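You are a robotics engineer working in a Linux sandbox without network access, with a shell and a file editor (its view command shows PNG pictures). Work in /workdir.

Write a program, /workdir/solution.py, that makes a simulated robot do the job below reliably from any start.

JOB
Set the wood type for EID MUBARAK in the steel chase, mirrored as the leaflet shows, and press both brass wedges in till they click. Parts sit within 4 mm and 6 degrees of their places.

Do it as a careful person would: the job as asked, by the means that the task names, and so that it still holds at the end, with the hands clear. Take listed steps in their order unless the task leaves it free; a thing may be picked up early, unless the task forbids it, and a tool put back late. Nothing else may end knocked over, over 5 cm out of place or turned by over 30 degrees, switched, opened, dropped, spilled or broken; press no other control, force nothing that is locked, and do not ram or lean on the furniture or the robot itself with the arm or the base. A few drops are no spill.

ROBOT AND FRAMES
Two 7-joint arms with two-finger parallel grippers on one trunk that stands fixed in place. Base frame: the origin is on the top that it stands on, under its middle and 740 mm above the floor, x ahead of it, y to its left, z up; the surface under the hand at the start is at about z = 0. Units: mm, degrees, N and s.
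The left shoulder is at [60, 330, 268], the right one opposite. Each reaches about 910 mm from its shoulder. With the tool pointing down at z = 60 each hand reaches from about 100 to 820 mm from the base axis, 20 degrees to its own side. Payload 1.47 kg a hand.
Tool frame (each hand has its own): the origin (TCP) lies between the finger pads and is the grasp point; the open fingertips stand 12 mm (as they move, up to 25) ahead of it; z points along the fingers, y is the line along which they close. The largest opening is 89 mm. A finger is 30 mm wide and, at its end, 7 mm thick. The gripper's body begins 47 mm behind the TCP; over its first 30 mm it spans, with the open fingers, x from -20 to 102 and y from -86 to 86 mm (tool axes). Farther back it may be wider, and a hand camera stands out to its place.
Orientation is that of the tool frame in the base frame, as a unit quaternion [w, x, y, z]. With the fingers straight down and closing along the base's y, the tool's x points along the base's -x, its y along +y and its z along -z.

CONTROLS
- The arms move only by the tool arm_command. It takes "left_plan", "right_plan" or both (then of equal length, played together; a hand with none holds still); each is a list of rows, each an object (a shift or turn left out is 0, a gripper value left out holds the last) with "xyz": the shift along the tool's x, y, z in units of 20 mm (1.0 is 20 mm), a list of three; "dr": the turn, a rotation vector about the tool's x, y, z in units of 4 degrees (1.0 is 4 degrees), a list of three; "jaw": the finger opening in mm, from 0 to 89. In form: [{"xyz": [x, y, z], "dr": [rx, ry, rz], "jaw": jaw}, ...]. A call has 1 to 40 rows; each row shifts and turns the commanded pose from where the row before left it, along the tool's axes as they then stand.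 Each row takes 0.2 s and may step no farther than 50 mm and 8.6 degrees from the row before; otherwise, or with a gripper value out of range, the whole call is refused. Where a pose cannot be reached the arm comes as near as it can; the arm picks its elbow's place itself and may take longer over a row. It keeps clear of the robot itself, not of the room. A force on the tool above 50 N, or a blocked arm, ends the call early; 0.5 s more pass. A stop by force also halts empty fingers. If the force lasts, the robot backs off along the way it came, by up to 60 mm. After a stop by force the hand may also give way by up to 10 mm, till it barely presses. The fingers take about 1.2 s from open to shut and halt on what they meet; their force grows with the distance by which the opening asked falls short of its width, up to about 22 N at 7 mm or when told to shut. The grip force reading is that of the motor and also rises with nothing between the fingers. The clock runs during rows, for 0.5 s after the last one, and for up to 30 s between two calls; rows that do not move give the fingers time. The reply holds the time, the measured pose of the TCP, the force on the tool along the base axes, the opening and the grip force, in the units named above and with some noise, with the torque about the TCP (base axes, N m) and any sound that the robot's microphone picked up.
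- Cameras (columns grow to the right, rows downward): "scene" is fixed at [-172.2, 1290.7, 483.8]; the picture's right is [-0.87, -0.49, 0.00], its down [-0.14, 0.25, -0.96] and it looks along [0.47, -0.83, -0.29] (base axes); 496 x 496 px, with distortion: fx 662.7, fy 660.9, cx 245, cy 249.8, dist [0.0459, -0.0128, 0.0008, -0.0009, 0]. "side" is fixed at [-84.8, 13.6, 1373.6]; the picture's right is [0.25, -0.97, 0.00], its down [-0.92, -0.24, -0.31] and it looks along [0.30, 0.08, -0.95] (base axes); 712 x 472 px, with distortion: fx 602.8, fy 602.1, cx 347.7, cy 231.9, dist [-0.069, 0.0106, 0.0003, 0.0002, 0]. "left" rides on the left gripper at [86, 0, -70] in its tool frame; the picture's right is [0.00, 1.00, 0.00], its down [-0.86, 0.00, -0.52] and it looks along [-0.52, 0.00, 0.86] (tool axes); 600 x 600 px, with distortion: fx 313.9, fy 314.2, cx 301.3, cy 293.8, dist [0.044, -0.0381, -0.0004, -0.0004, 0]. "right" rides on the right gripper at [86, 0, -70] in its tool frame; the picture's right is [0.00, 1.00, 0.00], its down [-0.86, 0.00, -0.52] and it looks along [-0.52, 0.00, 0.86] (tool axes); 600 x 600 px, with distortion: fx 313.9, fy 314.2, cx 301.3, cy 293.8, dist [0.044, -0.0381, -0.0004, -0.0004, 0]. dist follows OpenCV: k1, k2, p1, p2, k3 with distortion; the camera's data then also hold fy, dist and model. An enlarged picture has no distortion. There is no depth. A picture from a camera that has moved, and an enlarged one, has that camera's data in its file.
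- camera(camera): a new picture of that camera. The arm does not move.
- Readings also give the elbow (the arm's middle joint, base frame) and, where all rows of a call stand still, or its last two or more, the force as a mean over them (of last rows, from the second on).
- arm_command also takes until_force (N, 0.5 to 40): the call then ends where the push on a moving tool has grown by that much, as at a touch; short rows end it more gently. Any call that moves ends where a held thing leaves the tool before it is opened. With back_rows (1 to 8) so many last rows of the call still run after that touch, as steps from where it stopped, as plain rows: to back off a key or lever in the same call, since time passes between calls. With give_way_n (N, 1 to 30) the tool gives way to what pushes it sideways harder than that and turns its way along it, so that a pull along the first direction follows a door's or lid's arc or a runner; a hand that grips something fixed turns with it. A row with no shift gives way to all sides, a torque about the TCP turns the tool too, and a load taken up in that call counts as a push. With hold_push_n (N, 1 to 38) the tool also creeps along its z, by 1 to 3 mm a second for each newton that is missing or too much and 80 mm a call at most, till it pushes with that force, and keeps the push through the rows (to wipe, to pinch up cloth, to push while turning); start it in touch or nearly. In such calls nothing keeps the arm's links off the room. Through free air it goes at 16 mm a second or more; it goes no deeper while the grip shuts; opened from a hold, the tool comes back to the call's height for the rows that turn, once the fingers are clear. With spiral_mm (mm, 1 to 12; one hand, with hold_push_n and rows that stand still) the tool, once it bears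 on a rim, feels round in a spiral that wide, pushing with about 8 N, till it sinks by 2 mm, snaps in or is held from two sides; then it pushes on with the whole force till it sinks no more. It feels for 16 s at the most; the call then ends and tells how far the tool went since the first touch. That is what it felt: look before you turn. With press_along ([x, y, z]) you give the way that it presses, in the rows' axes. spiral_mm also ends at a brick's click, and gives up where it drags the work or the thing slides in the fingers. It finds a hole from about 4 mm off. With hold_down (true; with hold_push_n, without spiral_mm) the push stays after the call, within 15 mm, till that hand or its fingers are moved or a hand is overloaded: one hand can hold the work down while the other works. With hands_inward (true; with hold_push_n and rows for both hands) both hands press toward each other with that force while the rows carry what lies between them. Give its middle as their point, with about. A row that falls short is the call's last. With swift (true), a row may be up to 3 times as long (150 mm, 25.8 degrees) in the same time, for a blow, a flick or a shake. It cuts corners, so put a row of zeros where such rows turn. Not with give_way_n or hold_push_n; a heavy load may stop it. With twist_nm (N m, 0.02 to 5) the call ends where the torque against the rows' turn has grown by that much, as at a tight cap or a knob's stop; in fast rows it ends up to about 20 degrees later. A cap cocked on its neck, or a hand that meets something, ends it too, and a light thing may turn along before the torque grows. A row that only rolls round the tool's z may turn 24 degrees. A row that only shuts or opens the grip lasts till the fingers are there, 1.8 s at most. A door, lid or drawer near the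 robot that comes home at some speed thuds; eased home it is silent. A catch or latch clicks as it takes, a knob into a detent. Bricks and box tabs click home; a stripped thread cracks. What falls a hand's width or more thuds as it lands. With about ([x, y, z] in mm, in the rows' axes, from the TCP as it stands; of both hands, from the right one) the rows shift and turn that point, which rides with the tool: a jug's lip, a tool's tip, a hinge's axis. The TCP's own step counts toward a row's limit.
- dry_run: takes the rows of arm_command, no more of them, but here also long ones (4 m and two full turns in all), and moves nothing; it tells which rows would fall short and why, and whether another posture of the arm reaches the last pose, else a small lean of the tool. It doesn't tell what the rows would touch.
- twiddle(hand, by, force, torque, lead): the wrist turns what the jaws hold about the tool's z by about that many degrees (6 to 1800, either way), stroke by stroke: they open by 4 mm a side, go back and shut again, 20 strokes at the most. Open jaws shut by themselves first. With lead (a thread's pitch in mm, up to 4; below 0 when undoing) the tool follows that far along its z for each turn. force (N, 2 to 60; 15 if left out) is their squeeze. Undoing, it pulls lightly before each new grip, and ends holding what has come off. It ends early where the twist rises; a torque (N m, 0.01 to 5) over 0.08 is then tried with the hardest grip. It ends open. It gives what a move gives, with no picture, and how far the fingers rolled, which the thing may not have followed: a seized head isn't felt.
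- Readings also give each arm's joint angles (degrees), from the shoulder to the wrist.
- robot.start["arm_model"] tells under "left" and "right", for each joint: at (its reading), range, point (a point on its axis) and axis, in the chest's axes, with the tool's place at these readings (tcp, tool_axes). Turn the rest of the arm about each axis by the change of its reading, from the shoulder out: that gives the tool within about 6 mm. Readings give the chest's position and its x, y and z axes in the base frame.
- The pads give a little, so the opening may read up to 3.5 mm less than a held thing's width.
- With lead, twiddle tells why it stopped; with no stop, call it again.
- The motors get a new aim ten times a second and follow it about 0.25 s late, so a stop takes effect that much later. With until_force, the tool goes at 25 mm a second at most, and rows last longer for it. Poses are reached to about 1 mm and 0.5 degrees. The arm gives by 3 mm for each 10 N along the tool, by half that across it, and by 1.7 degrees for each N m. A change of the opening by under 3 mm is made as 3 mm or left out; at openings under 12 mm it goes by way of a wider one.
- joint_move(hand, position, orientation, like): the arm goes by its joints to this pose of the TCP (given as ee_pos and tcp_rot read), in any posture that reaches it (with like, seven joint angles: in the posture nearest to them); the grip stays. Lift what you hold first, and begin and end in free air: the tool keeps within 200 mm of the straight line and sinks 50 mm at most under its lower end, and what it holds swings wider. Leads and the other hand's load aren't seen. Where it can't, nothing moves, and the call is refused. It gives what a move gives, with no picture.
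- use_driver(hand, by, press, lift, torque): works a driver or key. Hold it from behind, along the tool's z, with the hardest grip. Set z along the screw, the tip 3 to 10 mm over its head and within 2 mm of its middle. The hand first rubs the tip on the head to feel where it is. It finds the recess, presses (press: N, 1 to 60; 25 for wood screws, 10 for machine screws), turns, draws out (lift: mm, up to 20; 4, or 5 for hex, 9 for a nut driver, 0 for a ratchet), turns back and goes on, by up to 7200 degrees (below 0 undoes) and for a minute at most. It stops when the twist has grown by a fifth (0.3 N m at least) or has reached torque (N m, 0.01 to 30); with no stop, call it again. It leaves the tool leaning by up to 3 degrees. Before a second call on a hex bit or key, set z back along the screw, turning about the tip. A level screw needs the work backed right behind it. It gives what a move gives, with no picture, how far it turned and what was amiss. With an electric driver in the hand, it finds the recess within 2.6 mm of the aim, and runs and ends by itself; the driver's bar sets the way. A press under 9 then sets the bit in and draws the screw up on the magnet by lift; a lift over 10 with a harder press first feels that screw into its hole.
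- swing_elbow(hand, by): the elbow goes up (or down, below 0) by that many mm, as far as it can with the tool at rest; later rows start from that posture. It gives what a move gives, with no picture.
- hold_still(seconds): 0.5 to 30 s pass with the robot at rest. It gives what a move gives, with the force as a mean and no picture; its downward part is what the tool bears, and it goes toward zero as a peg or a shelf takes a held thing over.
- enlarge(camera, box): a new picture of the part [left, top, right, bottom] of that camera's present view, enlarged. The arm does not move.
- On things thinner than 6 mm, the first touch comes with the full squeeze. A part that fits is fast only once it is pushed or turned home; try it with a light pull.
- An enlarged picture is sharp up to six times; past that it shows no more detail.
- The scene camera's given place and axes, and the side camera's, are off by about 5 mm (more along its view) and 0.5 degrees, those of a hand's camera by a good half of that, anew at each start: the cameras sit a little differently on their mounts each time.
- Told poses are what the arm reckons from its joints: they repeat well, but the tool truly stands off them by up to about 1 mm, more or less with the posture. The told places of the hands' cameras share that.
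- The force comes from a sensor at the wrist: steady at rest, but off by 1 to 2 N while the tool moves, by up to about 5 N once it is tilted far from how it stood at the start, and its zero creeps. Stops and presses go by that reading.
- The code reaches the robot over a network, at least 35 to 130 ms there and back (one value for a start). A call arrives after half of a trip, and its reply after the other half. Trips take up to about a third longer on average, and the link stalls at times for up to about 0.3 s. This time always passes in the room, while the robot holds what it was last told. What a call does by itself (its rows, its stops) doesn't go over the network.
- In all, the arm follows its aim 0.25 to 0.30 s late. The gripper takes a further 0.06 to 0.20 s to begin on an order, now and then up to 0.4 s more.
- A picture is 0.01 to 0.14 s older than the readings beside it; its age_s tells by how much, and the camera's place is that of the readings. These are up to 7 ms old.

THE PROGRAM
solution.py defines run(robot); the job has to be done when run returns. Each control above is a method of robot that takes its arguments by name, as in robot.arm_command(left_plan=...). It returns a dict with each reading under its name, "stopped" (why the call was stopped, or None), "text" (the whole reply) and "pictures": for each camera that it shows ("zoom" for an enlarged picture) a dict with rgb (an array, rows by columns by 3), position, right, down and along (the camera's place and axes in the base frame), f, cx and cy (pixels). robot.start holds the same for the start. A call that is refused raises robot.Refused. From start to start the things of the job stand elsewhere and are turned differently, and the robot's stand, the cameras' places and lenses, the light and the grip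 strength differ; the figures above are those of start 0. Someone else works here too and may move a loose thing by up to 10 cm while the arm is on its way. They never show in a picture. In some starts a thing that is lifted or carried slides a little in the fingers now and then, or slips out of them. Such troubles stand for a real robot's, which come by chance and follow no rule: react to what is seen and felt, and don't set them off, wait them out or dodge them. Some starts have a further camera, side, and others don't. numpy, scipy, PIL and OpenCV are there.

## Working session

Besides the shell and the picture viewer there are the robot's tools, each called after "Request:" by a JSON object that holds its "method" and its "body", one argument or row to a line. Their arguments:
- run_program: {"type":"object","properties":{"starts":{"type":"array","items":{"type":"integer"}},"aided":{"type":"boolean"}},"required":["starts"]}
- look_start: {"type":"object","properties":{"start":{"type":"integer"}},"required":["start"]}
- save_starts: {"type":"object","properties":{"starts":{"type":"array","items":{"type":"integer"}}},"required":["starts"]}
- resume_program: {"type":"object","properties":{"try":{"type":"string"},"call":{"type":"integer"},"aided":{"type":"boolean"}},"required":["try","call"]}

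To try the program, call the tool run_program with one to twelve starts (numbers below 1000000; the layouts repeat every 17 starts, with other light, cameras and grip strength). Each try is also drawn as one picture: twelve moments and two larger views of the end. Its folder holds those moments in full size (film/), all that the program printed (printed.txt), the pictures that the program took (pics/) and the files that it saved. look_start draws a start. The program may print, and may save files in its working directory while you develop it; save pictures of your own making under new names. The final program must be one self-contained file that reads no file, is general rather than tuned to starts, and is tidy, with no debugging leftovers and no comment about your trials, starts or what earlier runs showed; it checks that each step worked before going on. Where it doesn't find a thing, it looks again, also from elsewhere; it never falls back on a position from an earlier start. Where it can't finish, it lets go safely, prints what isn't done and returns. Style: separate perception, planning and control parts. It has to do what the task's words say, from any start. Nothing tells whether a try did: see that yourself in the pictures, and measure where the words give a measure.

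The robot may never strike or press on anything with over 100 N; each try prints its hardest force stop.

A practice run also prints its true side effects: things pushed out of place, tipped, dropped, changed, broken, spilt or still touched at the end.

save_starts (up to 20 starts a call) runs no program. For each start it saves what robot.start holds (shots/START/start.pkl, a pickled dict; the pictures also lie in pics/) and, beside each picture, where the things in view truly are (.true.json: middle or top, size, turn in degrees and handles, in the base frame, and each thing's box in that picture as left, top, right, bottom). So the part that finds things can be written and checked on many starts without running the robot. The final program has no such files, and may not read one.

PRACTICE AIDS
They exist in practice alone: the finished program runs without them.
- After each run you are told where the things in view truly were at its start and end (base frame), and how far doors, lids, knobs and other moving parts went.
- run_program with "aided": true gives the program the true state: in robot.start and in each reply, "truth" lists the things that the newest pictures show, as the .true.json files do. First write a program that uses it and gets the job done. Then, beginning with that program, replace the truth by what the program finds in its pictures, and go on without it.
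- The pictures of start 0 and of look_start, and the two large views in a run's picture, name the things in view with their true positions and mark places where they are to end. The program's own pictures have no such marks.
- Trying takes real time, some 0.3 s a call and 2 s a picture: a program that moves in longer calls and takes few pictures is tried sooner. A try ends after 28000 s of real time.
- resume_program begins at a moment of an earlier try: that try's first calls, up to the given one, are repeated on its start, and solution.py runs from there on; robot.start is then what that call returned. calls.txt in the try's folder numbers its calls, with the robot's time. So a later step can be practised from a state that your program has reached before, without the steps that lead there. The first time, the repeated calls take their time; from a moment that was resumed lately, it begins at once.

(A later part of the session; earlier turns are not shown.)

Request:
{"method": "run_program", "body": {
  "starts": [91,97,100,101,102,103,105,106,107,108,109,110]
}}

```text
start 91: the program ran to its end; ended at 653 s after 446 calls; force stops 0; side effects: none; picture: runs/033_start91/film.png
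truly, at the start (base frame, mm): steel type chase middle [224.0, 65.0, 8.0], turned 0.0 degrees; crescent type block middle [466.0, 15.0, 12.0], turned 19.0 degrees; letter e type block middle [375.0, 173.0, 12.0], turned 23.0 degrees; letter i type block middle [144.0, -136.0, 12.0], turned -102.0 degrees; letter d type block middle [395.0, 41.0, 12.0], turned 91.0 degrees; star type block middle [421.0, 380.0, 20.0], turned -24.0 degrees; letter m type block middle [298.0, -256.0, 12.0], turned -151.0 degrees; letter u type block middle [318.0, 374.0, 20.0], turned -131.0 degrees; letter b type block middle [323.0, -150.0, 20.0], turned 4.0 degrees; letter a type block middle [393.0, -98.0, 20.0], turned 168.0 degrees; letter r type block middle [219.0, 185.0, 12.0], turned -104.0 degrees; letter a type block middle [180.0, -64.0, 12.0], turned -98.0 degrees; letter k type block middle [190.0, 295.0, 20.0], turned 108.0 degrees; brass wedge middle [271.0, 187.0, 8.0], turned 167.0 degrees; brass wedge middle [408.0, -9.0, 8.0], turned 38.0 degrees; type leaflet middle [616.0, 112.0, 133.0], turned -89.0 degrees
truly, at the end (base frame, mm): steel type chase middle [224.0, 65.0, 8.0], turned 0.0 degrees; crescent type block middle [279.0, 93.0, 17.0], turned 0.0 degrees; letter e type block middle [253.0, 93.0, 17.0], turned 0.0 degrees; letter i type block middle [235.0, 93.0, 17.0], turned -180.0 degrees; letter d type block middle [216.0, 93.0, 17.0], turned 0.0 degrees; star type block middle [186.0, 92.0, 17.0], turned 0.0 degrees; letter m type block middle [315.0, 37.0, 17.0], turned 0.0 degrees; letter u type block middle [284.0, 37.0, 17.0], turned 0.0 degrees; letter b type block middle [258.0, 37.0, 17.0], turned 0.0 degrees; letter a type block middle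 [175.0, 36.0, 17.0], turned 0.0 degrees; letter r type block middle [203.0, 36.0, 17.0], turned 0.0 degrees; letter a type block middle [231.0, 37.0, 17.0], turned 0.0 degrees; letter k type block middle [146.0, 36.0, 17.0], turned 0.0 degrees; brass wedge middle [161.0, 92.0, 15.0], turned -180.0 degrees; brass wedge middle [123.0, 36.0, 15.0], turned -180.0 degrees; type board middle [345.0, -138.0, 4.0], turned -90.0 degrees
Done: the type is set and both wedges are pressed home.
sim 652 s, real 875 s, 445 calls

start 97: the program ran to its end; ended at 508 s after 359 calls; force stops 0; side effects: none; picture: runs/033_start97/film.png
truly, at the start (base frame, mm): steel type chase middle [504.0, 412.0, 8.0], turned -44.0 degrees; crescent type block middle [266.0, 54.0, 12.0], turned -76.0 degrees; letter e type block middle [693.0, 633.0, 12.0], turned 89.0 degrees; letter i type block middle [625.0, 247.0, 12.0], turned -155.0 degrees; letter d type block middle [668.0, 295.0, 12.0], turned -119.0 degrees; star type block middle [608.0, 461.0, 20.0], turned 11.0 degrees; letter m type block middle [526.0, 225.0, 12.0], turned -119.0 degrees; letter u type block middle [324.0, 382.0, 12.0], turned -12.0 degrees; letter b type block middle [436.0, 95.0, 20.0], turned -15.0 degrees; letter a type block middle [234.0, 431.0, 12.0], turned -9.0 degrees; letter r type block middle [569.0, 172.0, 12.0], turned 89.0 degrees; letter a type block middle [434.0, 265.0, 12.0], turned -134.0 degrees; letter k type block middle [453.0, 628.0, 12.0], turned -141.0 degrees; brass wedge middle [640.0, 661.0, 8.0], turned 88.0 degrees; brass wedge middle [323.0, 220.0, 16.0], turned 111.0 degrees; type board middle [377.0, 138.0, 4.0], turned -139.0 degrees
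truly, at the end (base frame, mm): steel type chase middle [502.0, 412.0, 8.0], turned -44.0 degrees; crescent type block middle [562.0, 394.0, 17.0], turned -44.0 degrees; letter e type block middle [543.0, 412.0, 17.0], turned -44.0 degrees; letter i type block middle [530.0, 424.0, 17.0], turned 136.0 degrees; letter d type block middle [516.0, 438.0, 17.0], turned -44.0 degrees; star type block middle [494.0, 458.0, 17.0], turned -44.0 degrees; letter m type block middle [549.0, 328.0, 17.0], turned -44.0 degrees; letter u type block middle [527.0, 350.0, 17.0], turned -44.0 degrees; letter b type block middle [508.0, 368.0, 17.0], turned -44.0 degrees; letter a type block middle [448.0, 425.0, 17.0], turned -44.0 degrees; letter r type block middle [468.0, 406.0, 17.0], turned -44.0 degrees; letter a type block middle [488.0, 387.0, 17.0], turned -44.0 degrees; letter k type block middle [427.0, 445.0, 17.0], turned -44.0 degrees; brass wedge middle [476.0, 476.0, 15.0], turned -42.0 degrees; brass wedge middle [410.0, 461.0, 15.0], turned -44.0 degrees; type board middle [681.0, 476.0, 4.0], turned -135.0 degrees
Done: the type is set and both wedges are pressed home.
sim 508 s, real 731 s, 359 calls

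start 100: the program ran to its end; ended at 594 s after 394 calls; force stops 0; side effects: none; picture: runs/033_start100/film.png
truly, at the start (base frame, mm): steel type chase middle [344.0, 206.0, 8.0], turned 2.0 degrees; crescent type block middle [310.0, 79.0, 12.0], turned 90.0 degrees; letter e type block middle [188.0, 406.0, 12.0], turned -38.0 degrees; letter i type block middle [272.0, -138.0, 12.0], turned 105.0 degrees; letter d type block middle [134.0, 225.0, 12.0], turned 124.0 degrees; star type block middle [112.0, 471.0, 12.0], turned 124.0 degrees; letter m type block middle [136.0, -29.0, 12.0], turned 82.0 degrees; letter u type block middle [285.0, 532.0, 12.0], turned 173.0 degrees; letter b type block middle [250.0, -75.0, 20.0], turned 139.0 degrees; letter a type block middle [489.0, -43.0, 16.0], turned 6.0 degrees; letter r type block middle [412.0, 502.0, 16.0], turned -15.0 degrees; letter a type block middle [380.0, -130.0, 12.0], turned 23.0 degrees; letter k type block middle [273.0, 473.0, 20.0], turned -107.0 degrees; brass wedge middle [307.0, 335.0, 10.0], turned -113.0 degrees; brass wedge middle [129.0, 54.0, 8.0], turned -147.0 degrees; type board middle [345.0, -38.0, 4.0], turned -90.0 degrees
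truly, at the end (base frame, mm): steel type chase middle [344.0, 206.0, 8.0], turned 2.0 degrees; crescent type block middle [399.0, 236.0, 17.0], turned 2.0 degrees; letter e type block middle [372.0, 235.0, 17.0], turned 2.0 degrees; letter i type block middle [355.0, 235.0, 17.0], turned 2.0 degrees; letter d type block middle [335.0, 234.0, 17.0], turned 2.0 degrees; star type block middle [305.0, 233.0, 17.0], turned 2.0 degrees; letter m type block middle [437.0, 181.0, 17.0], turned 2.0 degrees; letter u type block middle [405.0, 181.0, 17.0], turned 2.0 degrees; letter b type block middle [379.0, 180.0, 17.0], turned 2.0 degrees; letter a type block middle [352.0, 179.0, 17.0], turned 2.0 degrees; letter r type block middle [324.0, 178.0, 17.0], turned 2.0 degrees; letter a type block middle [297.0, 177.0, 17.0], turned 2.0 degrees; letter k type block middle [267.0, 176.0, 17.0], turned 2.0 degrees; brass wedge middle [280.0, 232.0, 15.0], turned 2.0 degrees; brass wedge middle [244.0, 175.0, 15.0], turned 2.0 degrees; type leaflet middle [602.0, 218.0, 133.0], turned -93.0 degrees
Done: the type is set and both wedges are pressed home.
sim 594 s, real 838 s, 389 calls

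start 101: the program ran to its end; ended at 553 s after 383 calls; force stops 0; side effects: none; picture: runs/033_start101/film.png
truly, at the start (base frame, mm): steel type chase middle [367.0, 27.0, 8.0], turned -179.0 degrees; crescent type block middle [455.0, -111.0, 12.0], turned -173.0 degrees; letter e type block middle [549.0, 295.0, 12.0], turned -99.0 degrees; letter i type block middle [94.0, -197.0, 12.0], turned -79.0 degrees; letter d type block middle [486.0, 144.0, 15.0], turned 162.0 degrees; star type block middle [364.0, 296.0, 17.0], turned -179.0 degrees; letter m type block middle [333.0, -119.0, 12.0], turned -113.0 degrees; letter u type block middle [126.0, 149.0, 12.0], turned 45.0 degrees; letter b type block middle [219.0, -329.0, 15.0], turned -159.0 degrees; letter a type block middle [252.0, -118.0, 12.0], turned 105.0 degrees; letter r type block middle [160.0, 224.0, 12.0], turned -3.0 degrees; letter a type block middle [170.0, 41.0, 12.0], turned 115.0 degrees; letter k type block middle [374.0, 229.0, 20.0], turned -87.0 degrees; brass wedge middle [479.0, 249.0, 15.0], turned 0.0 degrees; brass wedge middle [346.0, -298.0, 16.0], turned 28.0 degrees; type leaflet middle [611.0, -26.0, 133.0], turned -90.0 degrees
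truly, at the end (base frame, mm): steel type chase middle [367.0, 27.0, 8.0], turned -179.0 degrees; crescent type block middle [312.0, -1.0, 17.0], turned -179.0 degrees; letter e type block middle [339.0, -1.0, 17.0], turned -179.0 degrees; letter i type block middle [356.0, -1.0, 17.0], turned 1.0 degrees; letter d type block middle [376.0, -1.0, 17.0], turned -179.0 degrees; star type block middle [406.0, 0.0, 17.0], turned -179.0 degrees; letter m type block middle [276.0, 54.0, 17.0], turned -179.0 degrees; letter u type block middle [307.0, 54.0, 17.0], turned -179.0 degrees; letter b type block middle [333.0, 54.0, 17.0], turned -179.0 degrees; letter a type block middle [415.0, 56.0, 17.0], turned -179.0 degrees; letter r type block middle [388.0, 55.0, 17.0], turned -179.0 degrees; letter a type block middle [360.0, 55.0, 17.0], turned -179.0 degrees; letter k type block middle [445.0, 56.0, 17.0], turned -179.0 degrees; brass wedge middle [468.0, 56.0, 15.0], turned -179.0 degrees; brass wedge middle [431.0, 0.0, 15.0], turned -179.0 degrees; type leaflet middle [611.0, -26.0, 133.0], turned -90.0 degrees
Done: the type is set and both wedges are pressed home.
sim 553 s, real 782 s, 383 calls

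start 102: the program ran to its end; ended at 650 s after 432 calls; force stops 0; side effects: none; picture: runs/033_start102/film.png
truly, at the start (base frame, mm): steel type chase middle [264.0, 226.0, 8.0], turned 4.0 degrees; crescent type block middle [524.0, -71.0, 12.0], turned 82.0 degrees; letter e type block middle [131.0, 420.0, 12.0], turned 150.0 degrees; letter i type block middle [335.0, -202.0, 12.0], turned 22.0 degrees; letter d type block middle [315.0, 347.0, 20.0], turned -38.0 degrees; star type block middle [458.0, 395.0, 20.0], turned 93.0 degrees; letter m type block middle [406.0, -23.0, 20.0], turned -110.0 degrees; letter u type block middle [518.0, 507.0, 12.0], turned -161.0 degrees; letter b type block middle [279.0, 84.0, 12.0], turned 96.0 degrees; letter a type block middle [468.0, 93.0, 12.0], turned 140.0 degrees; letter r type block middle [444.0, 181.0, 12.0], turned -58.0 degrees; letter a type block middle [425.0, -93.0, 20.0], turned 131.0 degrees; letter k type block middle [293.0, 388.0, 20.0], turned -5.0 degrees; brass wedge middle [341.0, 527.0, 8.0], turned 80.0 degrees; brass wedge middle [458.0, 256.0, 8.0], turned 166.0 degrees; type leaflet middle [619.0, 190.0, 133.0], turned -90.0 degrees
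truly, at the end (base frame, mm): steel type chase middle [264.0, 226.0, 8.0], turned 4.0 degrees; crescent type block middle [317.0, 258.0, 17.0], turned 4.0 degrees; letter e type block middle [291.0, 256.0, 17.0], turned 4.0 degrees; letter i type block middle [273.0, 254.0, 17.0], turned 4.0 degrees; letter d type block middle [254.0, 253.0, 17.0], turned 4.0 degrees; star type block middle [224.0, 251.0, 17.0], turned 4.0 degrees; letter m type block middle [357.0, 205.0, 17.0], turned 4.0 degrees; letter u type block middle [326.0, 203.0, 17.0], turned 4.0 degrees; letter b type block middle [300.0, 201.0, 17.0], turned 4.0 degrees; letter a type block middle [273.0, 198.0, 17.0], turned 4.0 degrees; letter r type block middle [245.0, 196.0, 17.0], turned 4.0 degrees; letter a type block middle [218.0, 194.0, 17.0], turned 4.0 degrees; letter k type block middle [189.0, 192.0, 17.0], turned 4.0 degrees; brass wedge middle [165.0, 190.0, 15.0], turned -176.0 degrees; brass wedge middle [199.0, 249.0, 15.0], turned 4.0 degrees; type board middle [354.0, 403.0, 4.0], turned -90.0 degrees
Done: the type is set and both wedges are pressed home.
sim 650 s, real 864 s, 426 calls

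start 103: the program ran to its end; ended at 592 s after 391 calls; force stops 0; side effects: none; picture: runs/033_start103/film.png
truly, at the start (base frame, mm): steel type chase middle [329.0, 98.0, 8.0], turned -92.0 degrees; crescent type block middle [458.0, -8.0, 12.0], turned 17.0 degrees; letter e type block middle [473.0, 420.0, 16.0], turned 123.0 degrees; letter i type block middle [435.0, 181.0, 12.0], turned 121.0 degrees; letter d type block middle [193.0, 173.0, 12.0], turned -97.0 degrees; star type block middle [116.0, 138.0, 12.0], turned 154.0 degrees; letter m type block middle [338.0, -266.0, 12.0], turned -129.0 degrees; letter u type block middle [396.0, 333.0, 20.0], turned 173.0 degrees; letter b type block middle [527.0, -170.0, 12.0], turned 78.0 degrees; letter a type block middle [244.0, -181.0, 20.0], turned 93.0 degrees; letter r type block middle [262.0, 421.0, 20.0], turned 118.0 degrees; letter a type block middle [455.0, 81.0, 12.0], turned -115.0 degrees; letter k type block middle [201.0, -8.0, 12.0], turned 123.0 degrees; brass wedge middle [434.0, 278.0, 16.0], turned 65.0 degrees; brass wedge middle [492.0, 196.0, 8.0], turned 19.0 degrees; type leaflet middle [619.0, 90.0, 133.0], turned -90.0 degrees
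truly, at the end (base frame, mm): steel type chase middle [329.0, 98.0, 8.0], turned -92.0 degrees; crescent type block middle [356.0, 42.0, 17.0], turned -92.0 degrees; letter e type block middle [357.0, 68.0, 17.0], turned -92.0 degrees; letter i type block middle [357.0, 86.0, 17.0], turned -92.0 degrees; letter d type block middle [358.0, 105.0, 17.0], turned -92.0 degrees; star type block middle [359.0, 135.0, 17.0], turned -92.0 degrees; letter m type block middle [298.0, 8.0, 17.0], turned -92.0 degrees; letter u type block middle [299.0, 39.0, 17.0], turned -92.0 degrees; letter b type block middle [300.0, 65.0, 17.0], turned -92.0 degrees; letter a type block middle [303.0, 148.0, 17.0], turned -92.0 degrees; letter r type block middle [302.0, 120.0, 17.0], turned -92.0 degrees; letter a type block middle [301.0, 92.0, 17.0], turned -92.0 degrees; letter k type block middle [304.0, 177.0, 17.0], turned -92.0 degrees; brass wedge middle [305.0, 200.0, 15.0], turned -92.0 degrees; brass wedge middle [360.0, 160.0, 15.0], turned -92.0 degrees; type leaflet middle [619.0, 90.0, 133.0], turned -90.0 degrees
Done: the type is set and both wedges are pressed home.
sim 592 s, real 806 s, 387 calls

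start 105: the program ran to its end; ended at 529 s after 370 calls; force stops 0; side effects: none; picture: runs/033_start105/film.png
truly, at the start (base frame, mm): steel type chase middle [330.0, 1.0, 8.0], turned -88.0 degrees; crescent type block middle [185.0, 8.0, 12.0], turned 84.0 degrees; letter e type block middle [429.0, 318.0, 20.0], turned 48.0 degrees; letter i type block middle [468.0, -187.0, 12.0], turned 176.0 degrees; letter d type block middle [150.0, 79.0, 12.0], turned 171.0 degrees; star type block middle [207.0, 133.0, 12.0], turned 124.0 degrees; letter m type block middle [375.0, -372.0, 12.0], turned -25.0 degrees; letter u type block middle [135.0, 266.0, 12.0], turned 58.0 degrees; letter b type block middle [380.0, -293.0, 20.0], turned -42.0 degrees; letter a type block middle [281.0, -199.0, 20.0], turned -38.0 degrees; letter r type block middle [439.0, 89.0, 12.0], turned -173.0 degrees; letter a type block middle [306.0, -292.0, 20.0], turned 84.0 degrees; letter k type block middle [452.0, 262.0, 20.0], turned -167.0 degrees; brass wedge middle [212.0, -62.0, 8.0], turned 21.0 degrees; brass wedge middle [459.0, -53.0, 8.0], turned -93.0 degrees; type leaflet middle [619.0, -10.0, 133.0], turned -90.0 degrees
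truly, at the end (base frame, mm): steel type chase middle [330.0, 1.0, 8.0], turned -88.0 degrees; crescent type block middle [360.0, -54.0, 17.0], turned -88.0 degrees; letter e type block middle [359.0, -27.0, 17.0], turned -88.0 degrees; letter i type block middle [359.0, -10.0, 17.0], turned -88.0 degrees; letter d type block middle [358.0, 10.0, 17.0], turned -88.0 degrees; star type block middle [357.0, 39.0, 17.0], turned -88.0 degrees; letter m type block middle [305.0, -92.0, 17.0], turned -88.0 degrees; letter u type block middle [304.0, -60.0, 17.0], turned -88.0 degrees; letter b type block middle [303.0, -34.0, 17.0], turned -88.0 degrees; letter a type block middle [303.0, -7.0, 17.0], turned -88.0 degrees; letter r type block middle [301.0, 20.0, 17.0], turned -88.0 degrees; letter a type block middle [301.0, 48.0, 17.0], turned -88.0 degrees; letter k type block middle [299.0, 77.0, 17.0], turned -88.0 degrees; brass wedge middle [299.0, 101.0, 15.0], turned -88.0 degrees; brass wedge middle [356.0, 64.0, 15.0], turned -88.0 degrees; type board middle [343.0, 261.0, 4.0], turned -91.0 degrees
Done: the type is set and both wedges are pressed home.
sim 528 s, real 761 s, 369 calls

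start 106: the program ran to its end; ended at 590 s after 402 calls; force stops 0; side effects: none; picture: runs/033_start106/film.png
truly, at the start (base frame, mm): steel type chase middle [345.0, -10.0, 8.0], turned -90.0 degrees; crescent type block middle [519.0, -300.0, 12.0], turned -26.0 degrees; letter e type block middle [193.0, -7.0, 12.0], turned 90.0 degrees; letter i type block middle [165.0, -98.0, 12.0], turned -52.0 degrees; letter d type block middle [416.0, 315.0, 12.0], turned -48.0 degrees; star type block middle [465.0, 104.0, 12.0], turned 144.0 degrees; letter m type block middle [150.0, -244.0, 12.0], turned 80.0 degrees; letter u type block middle [485.0, 177.0, 17.0], turned 127.0 degrees; letter b type block middle [232.0, -115.0, 12.0], turned -146.0 degrees; letter a type block middle [325.0, -211.0, 20.0], turned 116.0 degrees; letter r type block middle [237.0, 329.0, 12.0], turned 166.0 degrees; letter a type block middle [262.0, -326.0, 16.0], turned -123.0 degrees; letter k type block middle [95.0, 143.0, 12.0], turned 123.0 degrees; brass wedge middle [184.0, 116.0, 8.0], turned 114.0 degrees; brass wedge middle [392.0, -297.0, 16.0], turned -99.0 degrees; type leaflet middle [615.0, -13.0, 133.0], turned -90.0 degrees
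truly, at the end (base frame, mm): steel type chase middle [345.0, -10.0, 8.0], turned -90.0 degrees; crescent type block middle [373.0, -65.0, 17.0], turned -90.0 degrees; letter e type block middle [373.0, -39.0, 17.0], turned -90.0 degrees; letter i type block middle [373.0, -21.0, 17.0], turned 90.0 degrees; letter d type block middle [373.0, -2.0, 17.0], turned -90.0 degrees; star type block middle [373.0, 29.0, 17.0], turned -90.0 degrees; letter m type block middle [317.0, -101.0, 17.0], turned -90.0 degrees; letter u type block middle [317.0, -70.0, 17.0], turned -90.0 degrees; letter b type block middle [317.0, -44.0, 17.0], turned -90.0 degrees; letter a type block middle [317.0, -17.0, 17.0], turned -90.0 degrees; letter r type block middle [317.0, 11.0, 17.0], turned -90.0 degrees; letter a type block middle [317.0, 39.0, 17.0], turned -90.0 degrees; letter k type block middle [317.0, 68.0, 17.0], turned -90.0 degrees; brass wedge middle [373.0, 53.0, 15.0], turned -90.0 degrees; brass wedge middle [317.0, 91.0, 15.0], turned -90.0 degrees; type board middle [345.0, 218.0, 4.0], turned -90.0 degrees
Done: the type is set and both wedges are pressed home.
sim 590 s, real 799 s, 402 calls

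start 107: the program ran to its end; ended at 579 s after 390 calls; force stops 0; side effects: none; picture: runs/033_start107/film.png
truly, at the start (base frame, mm): steel type chase middle [199.0, 143.0, 8.0], turned -88.0 degrees; crescent type block middle [324.0, -44.0, 20.0], turned 74.0 degrees; letter e type block middle [353.0, 120.0, 12.0], turned 90.0 degrees; letter i type block middle [150.0, -173.0, 12.0], turned -113.0 degrees; letter d type block middle [383.0, 323.0, 20.0], turned 14.0 degrees; star type block middle [375.0, 445.0, 18.0], turned 56.0 degrees; letter m type block middle [139.0, -38.0, 12.0], turned -147.0 degrees; letter u type block middle [84.0, 442.0, 12.0], turned 39.0 degrees; letter b type block middle [377.0, -197.0, 12.0], turned 15.0 degrees; letter a type block middle [397.0, 59.0, 12.0], turned 57.0 degrees; letter r type block middle [318.0, 243.0, 12.0], turned -11.0 degrees; letter a type block middle [193.0, -100.0, 20.0], turned 109.0 degrees; letter k type block middle [364.0, 188.0, 12.0], turned -87.0 degrees; brass wedge middle [303.0, 492.0, 8.0], turned 160.0 degrees; brass wedge middle [328.0, 34.0, 8.0], turned -167.0 degrees; type leaflet middle [569.0, 95.0, 133.0], turned -91.0 degrees
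truly, at the end (base frame, mm): steel type chase middle [199.0, 143.0, 8.0], turned -88.0 degrees; crescent type block middle [229.0, 89.0, 17.0], turned -88.0 degrees; letter e type block middle [229.0, 115.0, 17.0], turned -88.0 degrees; letter i type block middle [227.0, 133.0, 17.0], turned 92.0 degrees; letter d type block middle [227.0, 152.0, 17.0], turned -88.0 degrees; star type block middle [226.0, 182.0, 17.0], turned -88.0 degrees; letter m type block middle [175.0, 50.0, 17.0], turned -88.0 degrees; letter u type block middle [174.0, 82.0, 17.0], turned -88.0 degrees; letter b type block middle [173.0, 108.0, 17.0], turned -88.0 degrees; letter a type block middle [169.0, 190.0, 17.0], turned -88.0 degrees; letter r type block middle [170.0, 162.0, 17.0], turned -88.0 degrees; letter a type block middle [171.0, 135.0, 17.0], turned -88.0 degrees; letter k type block middle [168.0, 219.0, 17.0], turned -88.0 degrees; brass wedge middle [167.0, 243.0, 15.0], turned -87.0 degrees; brass wedge middle [225.0, 207.0, 15.0], turned -88.0 degrees; type board middle [295.0, -88.0, 4.0], turned -90.0 degrees
Done: the type is set and both wedges are pressed home.
sim 579 s, real 803 s, 387 calls

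start 108: the program ran to its end; ended at 554 s after 388 calls; force stops 0; side effects: none; picture: runs/033_start108/film.png
truly, at the start (base frame, mm): steel type chase middle [224.0, 65.0, 8.0], turned 0.0 degrees; crescent type block middle [466.0, 15.0, 12.0], turned 19.0 degrees; letter e type block middle [375.0, 173.0, 12.0], turned 23.0 degrees; letter i type block middle [144.0, -136.0, 12.0], turned -102.0 degrees; letter d type block middle [395.0, 41.0, 12.0], turned 91.0 degrees; star type block middle [421.0, 380.0, 20.0], turned -24.0 degrees; letter m type block middle [298.0, -256.0, 12.0], turned -151.0 degrees; letter u type block middle [318.0, 374.0, 20.0], turned -131.0 degrees; letter b type block middle [323.0, -150.0, 20.0], turned 4.0 degrees; letter a type block middle [393.0, -98.0, 20.0], turned 168.0 degrees; letter r type block middle [219.0, 185.0, 12.0], turned -104.0 degrees; letter a type block middle [180.0, -64.0, 12.0], turned -98.0 degrees; letter k type block middle [190.0, 295.0, 20.0], turned 108.0 degrees; brass wedge middle [271.0, 187.0, 8.0], turned 167.0 degrees; brass wedge middle [408.0, -9.0, 8.0], turned 38.0 degrees; type leaflet middle [616.0, 112.0, 133.0], turned -89.0 degrees
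truly, at the end (base frame, mm): steel type chase middle [224.0, 65.0, 8.0], turned 0.0 degrees; crescent type block middle [279.0, 93.0, 17.0], turned 0.0 degrees; letter e type block middle [253.0, 93.0, 17.0], turned 0.0 degrees; letter i type block middle [235.0, 93.0, 17.0], turned -180.0 degrees; letter d type block middle [216.0, 93.0, 17.0], turned 0.0 degrees; star type block middle [186.0, 92.0, 17.0], turned 0.0 degrees; letter m type block middle [316.0, 37.0, 17.0], turned 0.0 degrees; letter u type block middle [284.0, 37.0, 17.0], turned 0.0 degrees; letter b type block middle [258.0, 37.0, 17.0], turned 0.0 degrees; letter a type block middle [176.0, 36.0, 17.0], turned 0.0 degrees; letter r type block middle [203.0, 36.0, 17.0], turned 0.0 degrees; letter a type block middle [231.0, 37.0, 17.0], turned 0.0 degrees; letter k type block middle [146.0, 36.0, 17.0], turned 0.0 degrees; brass wedge middle [161.0, 92.0, 15.0], turned 1.0 degrees; brass wedge middle [123.0, 36.0, 15.0], turned 0.0 degrees; type board middle [345.0, -138.0, 4.0], turned -90.0 degrees
truly, parts that move: light switch rocker turns from -7 (shut) to 7 (open) degrees: 7 at the start, 7 to 7 on the way, 7 at the end
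Done: the type is set and both wedges are pressed home.
sim 554 s, real 797 s, 386 calls

start 109: the program ran to its end; ended at 593 s after 411 calls; force stops 0; side effects: none; picture: runs/033_start109/film.png
truly, at the start (base frame, mm): steel type chase middle [345.0, -10.0, 8.0], turned -90.0 degrees; crescent type block middle [156.0, -81.0, 12.0], turned -58.0 degrees; letter e type block middle [452.0, 207.0, 20.0], turned 1.0 degrees; letter i type block middle [434.0, -180.0, 20.0], turned 92.0 degrees; letter d type block middle [214.0, 339.0, 12.0], turned -162.0 degrees; star type block middle [234.0, 23.0, 12.0], turned -3.0 degrees; letter m type block middle [228.0, 109.0, 12.0], turned -124.0 degrees; letter u type block middle [239.0, 216.0, 18.0], turned 28.0 degrees; letter b type block middle [148.0, -239.0, 12.0], turned 83.0 degrees; letter a type block middle [473.0, 49.0, 12.0], turned 83.0 degrees; letter r type block middle [467.0, 106.0, 12.0], turned -114.0 degrees; letter a type block middle [419.0, -345.0, 12.0], turned 80.0 degrees; letter k type block middle [483.0, 280.0, 20.0], turned 68.0 degrees; brass wedge middle [164.0, 242.0, 8.0], turned 150.0 degrees; brass wedge middle [230.0, -75.0, 8.0], turned 93.0 degrees; type board middle [345.0, -238.0, 4.0], turned -90.0 degrees
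truly, at the end (base frame, mm): steel type chase middle [345.0, -10.0, 8.0], turned -90.0 degrees; crescent type block middle [373.0, -65.0, 17.0], turned -90.0 degrees; letter e type block middle [373.0, -39.0, 17.0], turned -90.0 degrees; letter i type block middle [373.0, -21.0, 17.0], turned -90.0 degrees; letter d type block middle [373.0, -2.0, 17.0], turned -90.0 degrees; star type block middle [373.0, 28.0, 17.0], turned -90.0 degrees; letter m type block middle [317.0, -101.0, 17.0], turned -90.0 degrees; letter u type block middle [317.0, -70.0, 17.0], turned -90.0 degrees; letter b type block middle [317.0, -44.0, 17.0], turned -90.0 degrees; letter a type block middle [317.0, -17.0, 17.0], turned -90.0 degrees; letter r type block middle [317.0, 11.0, 17.0], turned -90.0 degrees; letter a type block middle [317.0, 38.0, 17.0], turned -90.0 degrees; letter k type block middle [317.0, 68.0, 17.0], turned -90.0 degrees; brass wedge middle [317.0, 91.0, 15.0], turned -90.0 degrees; brass wedge middle [373.0, 53.0, 15.0], turned -90.0 degrees; type board middle [345.0, -238.0, 4.0], turned -90.0 degrees
Done: the type is set and both wedges are pressed home.
sim 593 s, real 824 s, 402 calls

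start 110: the program ran to its end; ended at 578 s after 396 calls; force stops 0; side effects: none; picture: runs/033_start110/film.png
truly, at the start (base frame, mm): steel type chase middle [417.0, 394.0, 8.0], turned 140.0 degrees; crescent type block middle [249.0, 390.0, 12.0], turned -53.0 degrees; letter e type block middle [664.0, 517.0, 20.0], turned -135.0 degrees; letter i type block middle [487.0, 99.0, 12.0], turned 24.0 degrees; letter d type block middle [528.0, 203.0, 12.0], turned 96.0 degrees; star type block middle [731.0, 442.0, 20.0], turned 128.0 degrees; letter m type block middle [399.0, 234.0, 12.0], turned -136.0 degrees; letter u type block middle [583.0, 698.0, 12.0], turned 176.0 degrees; letter b type block middle [301.0, 59.0, 20.0], turned -179.0 degrees; letter a type block middle [634.0, 302.0, 12.0], turned 149.0 degrees; letter r type block middle [472.0, 560.0, 12.0], turned -70.0 degrees; letter a type block middle [312.0, 107.0, 20.0], turned -42.0 degrees; letter k type block middle [815.0, 452.0, 20.0], turned 88.0 degrees; brass wedge middle [755.0, 582.0, 10.0], turned 38.0 degrees; brass wedge middle [554.0, 262.0, 8.0], turned 74.0 degrees; type leaflet middle [713.0, 121.0, 133.0], turned -135.0 degrees
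truly, at the end (base frame, mm): steel type chase middle [417.0, 394.0, 8.0], turned 140.0 degrees; crescent type block middle [356.0, 408.0, 17.0], turned 140.0 degrees; letter e type block middle [377.0, 391.0, 17.0], turned 140.0 degrees; letter i type block middle [390.0, 380.0, 17.0], turned 140.0 degrees; letter d type block middle [405.0, 367.0, 17.0], turned 140.0 degrees; star type block middle [429.0, 348.0, 17.0], turned 141.0 degrees; letter m type block middle [364.0, 474.0, 17.0], turned 140.0 degrees; letter u type block middle [389.0, 454.0, 17.0], turned 140.0 degrees; letter b type block middle [408.0, 437.0, 17.0], turned 140.0 degrees; letter a type block middle [430.0, 420.0, 17.0], turned 140.0 degrees; letter r type block middle [451.0, 403.0, 17.0], turned 141.0 degrees; letter a type block middle [472.0, 385.0, 17.0], turned 141.0 degrees; letter k type block middle [495.0, 366.0, 17.0], turned 141.0 degrees; brass wedge middle [513.0, 352.0, 15.0], turned -40.0 degrees; brass wedge middle [448.0, 333.0, 15.0], turned 141.0 degrees; type board middle [293.0, 157.0, 4.0], turned -148.0 degrees
Not finished: not all blocks were seen in their places at the end (not in its place: D; wedges pressed home: 2 of 2).
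sim 578 s, real 820 s, 396 calls
```

```bash
cd /workdir; tail -90 runs/033_start110/log.txt | grep -v "misfit" | cut -c1-200 | tail -70
```

```text
 380  553.5     < put wedge(510.4 353.1 15.2 yaw 140.7 tilt 0.5) Step(4.5 left (1, 0, 0) final=True g=[-8.   0.  27.4] open 47 goal (512.4 350.7 15.8 yaw 140.6 tilt 0.5)) => True [0.2s] 
 381  554.8       . arm left n=1 jaw=41.6 [516.4, 347.9, 44.1] o=42.0 F [-0.1, -0.1, 1.0] q [-16, 16, 13, 131, -6, 34, -37]  
 382  556.1       . arm left n=3  [515.8, 347.8, 108.8] o=42.0 F [0.1, 0.0, 0.7] q [-17, 8, 14, 129, -2, 44, -40]  
 383  557.3       . hold_still {'seconds': 0.6}
 384  557.3       . enlarge {'camera': 'left', 'box': [114, 102, 478, 466]}
 384  557.3     < follow_chase pic => True [0.0s] (414.7 394.5 -0.2 yaw 140.7 tilt 0.2)
 384  557.3     < follow_part pic U(387.8 453.3 15.7 yaw 140.6 tilt 0.3) => True [0.0s] 
 384  557.3     < follow_part pic R(450.7 401.8 16.5 yaw 140.9 tilt 0.3) => True [0.0s] 
 384  557.3     < follow_part pic wedge(511.3 351.6 16.2 yaw 140.4 tilt 0.6) => True [0.0s] 
 384  557.3     < follow_part pic A(471.6 384.2 16.6 yaw 141.0 tilt 0.3) => True [0.0s] 
 384  557.3     < follow_part pic B(408.1 436.2 16.2 yaw 140.5 tilt 0.1) => True [0.0s] 
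 384  557.3     < follow_part pic A(429.3 418.9 16.6 yaw 140.4 tilt 0.3) => True [0.0s] 
 384  557.3     < follow_part pic K(494.0 365.9 16.2 yaw 140.9 tilt 0.6) => True [0.0s] 
 384  557.3   < take_step wedge(511.3 351.6 16.2 yaw 140.4 tilt 0.6) Step(4.5 left (1, 0, 0) final=True g=[-8.   0.  27.4] open 47 goal (512.4 350.7 15.8 yaw 140.6 tilt 0.5)) => None [0.6s] 
 384  557.3 < fill slot:wedge => None [4.9s] 
 384  557.3 > press wedge(511.3 351.6 16.2 yaw 140.4 tilt 0.6)
 385  559.5       . arm left n=1 jaw=0.0 [516.0, 347.8, 108.5] o=0.0 F [0.3, -0.1, 0.6] q [-16, 8, 14, 129, -2, 44, -40]  
 386  560.4       . arm left n=1  [519.0, 344.8, 115.6] o=0.0 F [0.2, 0.3, 0.3] q [-16, 7, 15, 129, -3, 44, -39]  
 387  563.4       . arm left n=3  [518.3, 344.7, 56.4] o=0.0 F [-0.2, 0.2, 0.6] q [-15, 15, 13, 131, -6, 35, -37]  
 388  568.2       . arm left n=26  [519.5, 345.3, 49.1] o=0.0 F [-0.3, -0.3, 1.1] q [-15, 16, 13, 130, -7, 35, -36] STOP stopped in row 21 (left hand): the force on the tool changed by as much as was 
 389  569.2       . arm left n=2 jaw=47.0 [519.1, 344.6, 115.3] o=43.0 F [-0.1, 0.3, 0.4] q [-16, 7, 14, 129, -3, 44, -39]  
 389  569.2 < press wedge(511.3 351.6 16.2 yaw 140.4 tilt 0.6) => True [0.1s] 
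 389  569.2 > check list14
 390  571.0       . joi left n=0  [398.5, 422.2, 137.7] o=46.9 F [0.0, 0.0, 0.5] q [-11, -19, -9, 154, 14, 40, -76]  
 390  571.0   < travel left [-12.5, -19.0, -8.3, 154.0, 14.2, 40.3, -76.0] (398.5 422.3 138.1 yaw -45.0 tilt 166.9) => True [0.0s] 
 391  572.3       . hold_still {'seconds': 0.6}
 392  572.3       . enlarge {'camera': 'left', 'box': [118, 77, 484, 443]}
 392  572.3   < follow_chase pic => True [0.0s] (416.5 393.3 -1.5 yaw 140.7 tilt 0.5)
 392  572.3   < follow_part pic D(404.3 366.6 16.0 yaw 140.7 tilt 0.6) => True [0.0s] 
 392  572.3   < follow_part pic M(362.6 473.5 14.7 yaw 140.5 tilt 0.1) => True [0.0s] 
 392  572.3   < follow_part pic U(387.2 454.2 14.2 yaw 140.5 tilt 0.1) => True [0.0s] 
 392  572.3   < follow_part pic R(450.5 402.1 15.4 yaw 140.9 tilt 0.1) => True [0.0s] 
 392  572.3   < follow_part pic star(427.7 347.0 14.9 yaw 141.0 tilt 0.6) => True [0.0s] 
 392  572.3   < follow_part pic E(375.7 390.0 15.9 yaw 140.7 tilt 0.6) => True [0.0s] 
 392  572.3   < follow_part pic I(389.3 379.0 15.8 yaw 140.6 tilt 0.0) => True [0.0s] 
 392  572.3   < follow_part pic A(471.8 384.1 15.8 yaw 141.1 tilt 0.8) => True [0.0s] 
 392  572.3   < follow_part pic B(407.4 436.9 15.0 yaw 140.3 tilt 0.3) => True [0.0s] 
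 392  572.3   < follow_part pic A(428.6 419.5 15.5 yaw 140.5 tilt 0.1) => True [0.0s] 
 392  572.3   < follow_part pic K(494.7 365.4 15.4 yaw 140.9 tilt 1.1) => True [0.0s] 
 393  575.0       . joi left n=0  [414.1, 393.8, 139.4] o=46.9 F [-0.1, 0.0, 0.7] q [-9, -14, 0, 148, -4, 46, -96]  
 393  575.0   < travel left [-8.9, -13.9, 0.2, 147.4, -4.0, 46.1, -96.0] (414.5 393.4 139.5 yaw -90.0 tilt 177.1) => True [0.0s] 
 394  576.2       . hold_still {'seconds': 0.6}
 395  576.2       . enlarge {'camera': 'left', 'box': [117, 76, 483, 442]}
 395  576.2   < follow_chase pic => True [0.0s] (415.2 394.1 -0.9 yaw 140.7 tilt 0.3)
 395  576.2   < follow_part pic D(403.6 366.8 16.4 yaw 140.7 tilt 0.1) => True [0.0s] 
 395  576.2   < follow_part pic crescent(354.3 407.3 15.7 yaw 140.4 tilt 0.7) => True [0.0s] 
 395  576.2   < follow_part pic U(386.4 454.4 15.1 yaw 140.4 tilt 0.2) => True [0.0s] 
 395  576.2   < follow_part pic R(449.7 402.2 16.2 yaw 141.0 tilt 0.4) => True [0.0s] 
 395  576.2   < follow_part pic star(427.2 347.9 15.4 yaw 141.1 tilt 0.2) => True [0.0s] 
 395  576.2   < follow_part pic E(374.8 390.4 16.1 yaw 140.7 tilt 0.2) => True [0.0s] 
 395  576.2   < follow_part pic I(388.5 379.4 16.1 yaw 140.3 tilt 0.6) => True [0.0s] 
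 395  576.2   < follow_part pic A(470.5 384.0 16.9 yaw 141.1 tilt 0.8) => True [0.0s] 
 395  576.2   < follow_part pic B(406.5 436.8 15.9 yaw 140.4 tilt 0.3) => True [0.0s] 
 395  576.2   < follow_part pic A(427.6 419.3 16.3 yaw 140.4 tilt 0.1) => True [0.0s] 
 395  576.2   < follow_part pic K(493.2 365.7 16.5 yaw 141.0 tilt 0.4) => True [0.0s] 
 395  576.2 < check list14 => False [1.0s] 
 396  577.7       . arm left n=1  [414.3, 393.7, 149.9] o=46.9 F [0.1, -0.1, 0.1] q [-8, -15, 0, 147, -4, 48, -96]  
```

```bash
cd /workdir && cat src/12_scene.py
```

```text
# ---- What is known of the scene ----

SHARP = 0.75


class Part:
    """A block or a wedge. It may not be sure yet where a block's glyph or a wedge's tapered end is.
    The pose of a part that a hand has put down is known by feel. A wedge that is home is locked."""

    def __init__(self, kind, pose, sure=True):
        self.kind, self.pose, self.sure = kind, pose, sure
        self.slot = None
        self.held = self.felt = self.locked = False

    @property
    def is_bare(self):
        return not self.sure and self.kind != "wedge"

    @property
    def shapes(self):
        """The sets of shapes by which it is followed, the more exact one first."""
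        return (BARE_SHAPES,) if self.is_bare else (SHAPES, SECOND_SHAPES)


class Scene:
    def __init__(self):
        self.leaflet = self.chase = None
        self.boards, self.parts = [], []
        self.table_points, self.bumps, self.last_seen = [], [], {}

    def forget(self, part):
        self.parts.remove(part)
        self.last_seen[part.kind] = part.pose[:3, 3]

    def boxes(self, without=None):
        boxes = [body(part.kind, part.pose) for part in self.parts if part is not without and not part.held]
        boxes += [Box(board @ shift(z=BOARD_HALF[2]), BOARD_HALF) for board in self.boards]
        return boxes + ([] if self.chase is None else [Box(self.chase @ shift(z=CHASE_HALF[2]), CHASE_HALF)])

    def bodies(self, without=None):
        return [Box(part.pose, HALF[part.kind] + 0.3 * part.held - 0.2) for part in self.parts if part is not without]

    def held_bodies(self):
        return [body(part.kind, part.pose) for part in self.parts if part.held]

    def blockers(self, place, without=None):
        """The things that may hide a part at a place."""
        walls = [] if self.chase is None else [Box(self.chase @ wall.pose, wall.half) for wall in CHASE_WALLS]
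        return ([box for box in self.bodies(without) if box_distance(box, place) < 90]
                + [box for box in walls if box_distance(box, place) < 35])

    def loose(self, kind):
        return [part for part in self.parts if part.kind == kind and part.slot is None]

    def in_slot(self, slot):
        return next((part for part in self.parts if part.slot is slot), None)

    def lacks(self, kind):
        return sum(part.kind == kind for part in self.parts) < sum(slot.kind == kind for slot in SLOTS)

    def is_complete(self):
        return self.chase is not None and not any(self.lacks(kind) for kind in HALF)

    def open_table(self):
        """The cells of the table's plane that are neither under the leaflet nor behind the wall."""
        x, y, _ = np.moveaxis(apply(inverse(self.leaflet), TABLE), -1, 0)
        return (y < WALL_BEHIND_LEAFLET) & ~((np.abs(x) < LEAFLET_SIZE[0] / 2) & (y > 0))

    def is_on_table(self, places):
        """Whether places lie between things that were seen standing on the table."""
        points = np.array(self.table_points + [corner[:2] for box in self.boxes() for corner in corners(box)])
        return Delaunay(points).find_simplex(places[:, :2]) >= 0

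    def over_chase(self, places, rim=0.0):
        if self.chase is None:
            return np.zeros(np.shape(places)[:-1], bool)
        return (np.abs(apply(inverse(self.chase), places)[..., :2]) < CHASE_HALF[:2] + rim).all(-1)

    def floors(self, place, without=None):
        """The heights at which a part's lowest corner may be at a place, each with a doubt about it."""
        if self.over_chase(place, -10):
            floors = {CHASE_FLOOR: 0.0, CHASE_TOP: 0.0}
        else:
            off_board = min([99] + [box_distance(Box(board, BOARD_HALF + 100 * Z), place) for board in self.boards])
            floors = {0.0: 0.08 * (off_board < -15), 2 * BOARD_HALF[2]: 0.04 * len(self.boards) * (off_board > 15)}
            if self.over_chase(place, 10):
                floors[CHASE_TOP] = 0.0
        for part in self.parts:
            box = body(part.kind, part.pose)
            if part is not without and not part.held and box_distance(box, np.r_[place[:2], part.pose[2, 3]]) < 5:
                floors[corners(box)[:, 2].max()] = 0.02
        return floors

    def well_seen(self, picture, balls, steepest=50.0):
        """The cells of the table over which a picture would show a part well; the balls hide some."""
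        rays = TABLE + 20 * Z - picture.eye
        seen = self.open_table() & (-unit(rays)[..., 2] > np.cos(np.radians(steepest)))
        for offset in (20 * X, -20 * X, 20 * Y, -20 * Y):
            seen[seen] = picture.sees(TABLE[seen] + 20 * Z + offset, self.held_bodies())
        ways, centres = unit(rays[seen]), balls[:, :3] - picture.eye
        along = np.clip(ways @ centres.T, 0, np.linalg.norm(rays[seen], axis=1)[:, None])
        squared_gaps = np.sum(centres ** 2, 1) - 2 * along * (ways @ centres.T) + along ** 2
        seen[seen] = (squared_gaps > (0.85 * balls[:, 3]) ** 2).all(1)
        return seen

    def shows_set_type(self, picture):
        """Whether a picture shows any of the blocks that are set, still in its place."""
        return any(share(fit([picture], SHAPES[part.kind], part.pose, (2, 2, 1, 1, 1, 1), 3.0)) > 0.7
                   for part in self.parts if part.slot and part.kind not in ("I", "wedge"))

    def follow_chase(self, picture, search=False):
        """Finds the chase anew in a picture, with what lies in it; tells whether it did."""
        pose = None
        if self.chase is not None:
            guess = flat(*self.chase[:2, 3], 0, yaw_of(self.chase))
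            found = fit([picture], SHAPES["chase"], guess, (2, 30, 1, 0.3, 0.3, 30), 5.0, self.bodies(), guess[:3, :3])
            unmoved = distance(found.pose, self.chase) < 4 and angle_between(found.pose, self.chase) < 1.5
            if is_chase(found) and (unmoved or found.firmness > FIRM):
                pose = found.pose
            elif unmoved and found.hits > 70 and self.shows_set_type(picture):
                pose = found.pose
        if pose is None and search:
            pose = find_chase(picture, self.open_table(), self.held_bodies())
        if pose is None:
            return False
        for part in self.parts:
            if self.over_chase(part.pose[:3, 3]) and not part.held:
                part.pose = pose @ inverse(self.chase) @ part.pose
        self.chase = pose
        return True

    def follow_part(self, picture, part):
        """Finds a part anew, near where it was thought to be; tells whether it did."""
        kind, place = part.kind, part.pose[:3, 3]
        blockers = self.blockers(place, part)
        levelled = shift(*place) @ level(part.pose, upper_axis(part.pose))
        floors = {floor: doubt + 0.05 * (part.felt and abs(floor - lowest(kind, part.pose)) > 5)
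                  for floor, doubt in ({CHASE_FLOOR: 0.0} if part.slot else self.floors(place, part)).items()}
        for felt, shapes in itertools.product((True, False)[not part.felt:], part.shapes):
            if felt:
                found = min((fit([picture], shapes[kind], guess, (3, 3, 0.7, 1, 1, 3), 3.0, blockers)
                             for guess in (part.pose, levelled)), key=lambda option: option.error)
            else:
                found = track(picture, kind, part.pose, floors, blockers, shapes)
            least = 0.7 if shapes[kind].measure is None else 0.8
            if share(found) > least + 0.06 * felt and angle_between(found.pose, part.pose) < 32:
                if kind != "wedge" or shows_brass(picture, found.pose, blockers):
                    part.pose, part.felt = found.pose, felt
                    return True
        return False

    def is_in_view(self, picture, part):
        shape = part.shapes[0 if part.pose[2, 2] > 0.9 else -1][part.kind]
        points = apply(part.pose, shape.edges(apply(inverse(part.pose), picture.eye))[0])
        return len(points) > 30 and picture.sees(points, self.blockers(part.pose[:3, 3], part)).mean() > 0.6

    def unknown_spots(self, picture, mask):
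        """Places in a picture that look like a part where none is known: whether of brass, and where."""
        if not mask.any():
            return []
        spots = [(True, place) for _, place in spot_brass(picture, mask)]
        spots += [(False, place) for score, place in spot_type(picture, mask)
                  if score > 0.7 or not self.over_chase(place, 8)]
        known = [part for part in self.parts if not part.held]
        return [(brass, place) for brass, place in spots
                if all(box_distance(body(part.kind, part.pose), place - 8 * Z * (not brass)) > 5 for part in known)]

    def identify(self, picture, brass, place):
        """Adds the part that a picture shows at a spot, if it shows one."""
        blockers, floors = self.blockers(place), self.floors(place)
        if brass:
            fits = wedge_fits(picture, place, floors, blockers)
            part = Part("wedge", fits[0].pose, is_clear_cut(fits))
            certain = share(fits[0]) > 0.6 and shows_brass(picture, part.pose, blockers)
        else:
            kind, found = identify_type(picture, place, blockers)
            if kind is None:
                return None
            found = settle(picture, kind, found, floors, blockers)
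            part = Part(kind, found.pose)
            doubtful = kind == "I" or not self.lacks(kind)
            certain = share(found) > 0.8 and (not doubtful or shows_wood(picture, kind, found.pose, blockers))
        if not certain or any(distance(other.pose, part.pose) < 11 for other in self.parts):
            return None
        if not self.lacks(part.kind) and (self.over_chase(place, 8) or not self.loose(part.kind)):
            return None
        self.parts.append(part)
        self.table_points.append(part.pose[:2, 3])
        return part

    def take_in(self, picture, mask):
        """Brings the parts over the masked cells up to date with a sharp picture; gives those seen again."""
        seen = []
        for part in list(self.parts):
            place = part.pose[:3, 3]
            if part.held or part.locked or not mask[cells_of(place)] or picture.pixel_size(place) > SHARP:
                continue
            if self.is_in_view(picture, part):
                if self.follow_part(picture, part):
                    seen.append(part)
                elif part.slot is None:
                    self.forget(part)
        for brass, place in self.unknown_spots(picture, mask)[:6]:
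            if picture.pixel_size(place) < SHARP:
                self.identify(picture, brass, place)
        self.raise_sunken()
        for last, slot in zip(SLOTS, SLOTS[1:]):
            if slot.kind == "wedge" and self.in_slot(last):
                self.find_set_wedge(picture, slot)
        return seen

    def find_set_wedge(self, picture, slot):
        """Puts a wedge that was lost or misjudged into its slot, if a picture shows it there."""
        goal = self.chase @ slot.pose
        wedge = next((part for part in self.parts if part.kind == "wedge" and distance(part.pose, goal) < 20), None)
        is_open = not self.sits(wedge, slot) if wedge else self.lacks("wedge")
        if is_open and picture.pixel_size(goal[:3, 3]) < SHARP:
            if shows_set_wedge(picture, goal, self.blockers(goal[:3, 3], wedge)):
                if wedge is None:
                    wedge = Part("wedge", goal)
                    self.parts.append(wedge)
                wedge.pose, wedge.sure = goal @ shift(0.5, 0, 2.5), True

    def raise_sunken(self):
        """Raises the parts that were seen a little too low onto the table or the board."""
        for part in self.parts:
            if not part.held and not self.over_chase(part.pose[:3, 3]):
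                depths = np.array([0, 2 * BOARD_HALF[2]]) - lowest(part.kind, part.pose)
                part.pose = shift(z=depths[depths < 2.5].max(initial=0)) @ part.pose

    def find_tumbled(self, picture, kind, near, radius):
        """Adds a block of this kind that leans or lies on its side near a place, if the picture shows one."""
        places = grid(*[np.arange(-radius, radius + 1, 36)] * 2, [22]).reshape(-1, 3) + near * (1, 1, 0)
        known = self.bodies()
        guesses = [guess for guess in tumbled_guesses(picture, kind, places[picture.sees(places)])
                   if not any(hides(box, picture.eye, apply(guess, [HALF[kind] * Z - 3 * Z]))[0]
                              and distance(box.pose, guess) < 18 for box in known)]
        fits = [identify_tumbled(picture, kind, guess, self.floors(guess[:3, 3]), self.blockers(guess[:3, 3]))
                for guess in guesses[:16]]
        fits = [found for found in fits if found and all(distance(box.pose, found.pose) > 11 for box in known)]
        if fits:
            self.parts.append(Part(kind, max(fits, key=merit).pose))

    def find_bare(self, pictures, kind, near):
        """Adds a block of this kind that hides its glyph, if the last picture and another show it near a place."""
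        picture, known, guesses = pictures[-1], self.bodies(), []
        for guess in bare_guesses(picture, kind, near):
            is_new = all(distance(guess, other) > 8 or angle_between(guess, other) > 25 for other in guesses)
            if len(guesses) < 10 and is_new and not any(hides(box, picture.eye, guess[:3, 3]) for box in known):
                guesses.append(guess)
        options = []
        for guess in guesses:
            floors, blockers = self.floors(guess[:3, 3]), self.blockers(guess[:3, 3])
            found = fit([picture], BARE_SHAPES[kind], guess, FREE, 3.0, blockers)
            found = settle(picture, kind, found, floors, blockers, BARE_SHAPES)
            if share(found) > 0.75 and all(distance(box.pose, found.pose) > 11 for box in known):
                for other in pictures[:-1]:
                    again = fit([other], BARE_SHAPES[kind], found.pose, (4, 4, 1, 1, 1, 2), 4.0, blockers)
                    if share(again) > 0.72 and min(found.hits, again.hits) > 60:
                        options.append((merit(found) + merit(again), found.pose))
        if options:
            self.parts.append(Part(kind, max(options, key=lambda option: option[0])[1], sure=False))

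    def find_glyph(self, pictures, block):
        """Settles how a bare block lies, as far as the pictures tell."""
        kind, blockers, options = block.kind, self.blockers(block.pose[:3, 3], block), []
        for pose in like_poses(kind, block.pose):
            glyphs, woods = ([fit([picture], shapes[kind], pose, (4, 4, 1, 1, 1, 4), 3.0, blockers)
                              for picture in pictures] for shapes in (SHAPES, BARE_SHAPES))
            options.append((sum(map(merit, glyphs)) + 0.5 * sum(map(merit, woods)), pose, glyphs[-1]))
        _, block.pose, glyph = max(options, key=lambda option: option[0])
        block.sure = share(glyph) > 0.75 and glyph.seen > 0.45 * len(SHAPES[kind].signs)
        block.felt = False

    def find_taper(self, picture, wedge):
        """Settles how a wedge lies, from a picture along its length."""
        place = wedge.pose[:3, 3]
        fits = wedge_fits(picture, place, self.floors(place, wedge), self.blockers(place, wedge))
        if share(fits[0]) > 0.7:
            wedge.pose, wedge.sure, wedge.felt = fits[0].pose, is_clear_cut(fits), False
            self.raise_sunken()

    def follow_held(self, picture, part, tool):
        """Finds how a held part sits in the fingers; tells whether it did."""
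        for shapes in part.shapes:
            found = fit_in_hand(picture, shapes, part.kind, part.pose, tool)
            if share(found) > 0.65:
                part.pose = found.pose
                return True
        return False

    def in_the_way(self, part, pose, room, others):
        """The one of the others that comes nearest to a part in this pose, if it leaves less room; else None."""
        points = apply(pose, grid(*[np.linspace(-half, half, 9) for half in HALF[part.kind]]).reshape(-1, 3))
        gaps = {other: box_distance(body(other.kind, other.pose), points).min()
                for other in others if other is not part}
        return min((other for other in gaps if gaps[other] < room), key=gaps.get, default=None)

    def misfit(self, part, slot):
        """How far a part is from its place: its shift in the chase's axes, and the angle."""
        goal = self.chase @ slot.pose
        turns = (0, 180) if part.kind in ("I", "wedge") else (0,)
        return apply(inverse(goal), part.pose[:3, 3]), min(angle_between(goal @ turn(Z, a), part.pose) for a in turns)

    def sits(self, part, slot):
        """Whether a part is well within what is allowed; a wedge may still stand proud."""
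        offset, angle = self.misfit(part, slot)
        middle, allowed = ((1, 0, 1), (2.8, 2.0, 3.5)) if part.kind == "wedge" else ((0.5, 0, 0.4), (2.8, 2.0, 2.0))
        return bool(np.all(np.abs(offset - middle) < allowed)) and angle < 4.5 and not part.is_bare
```

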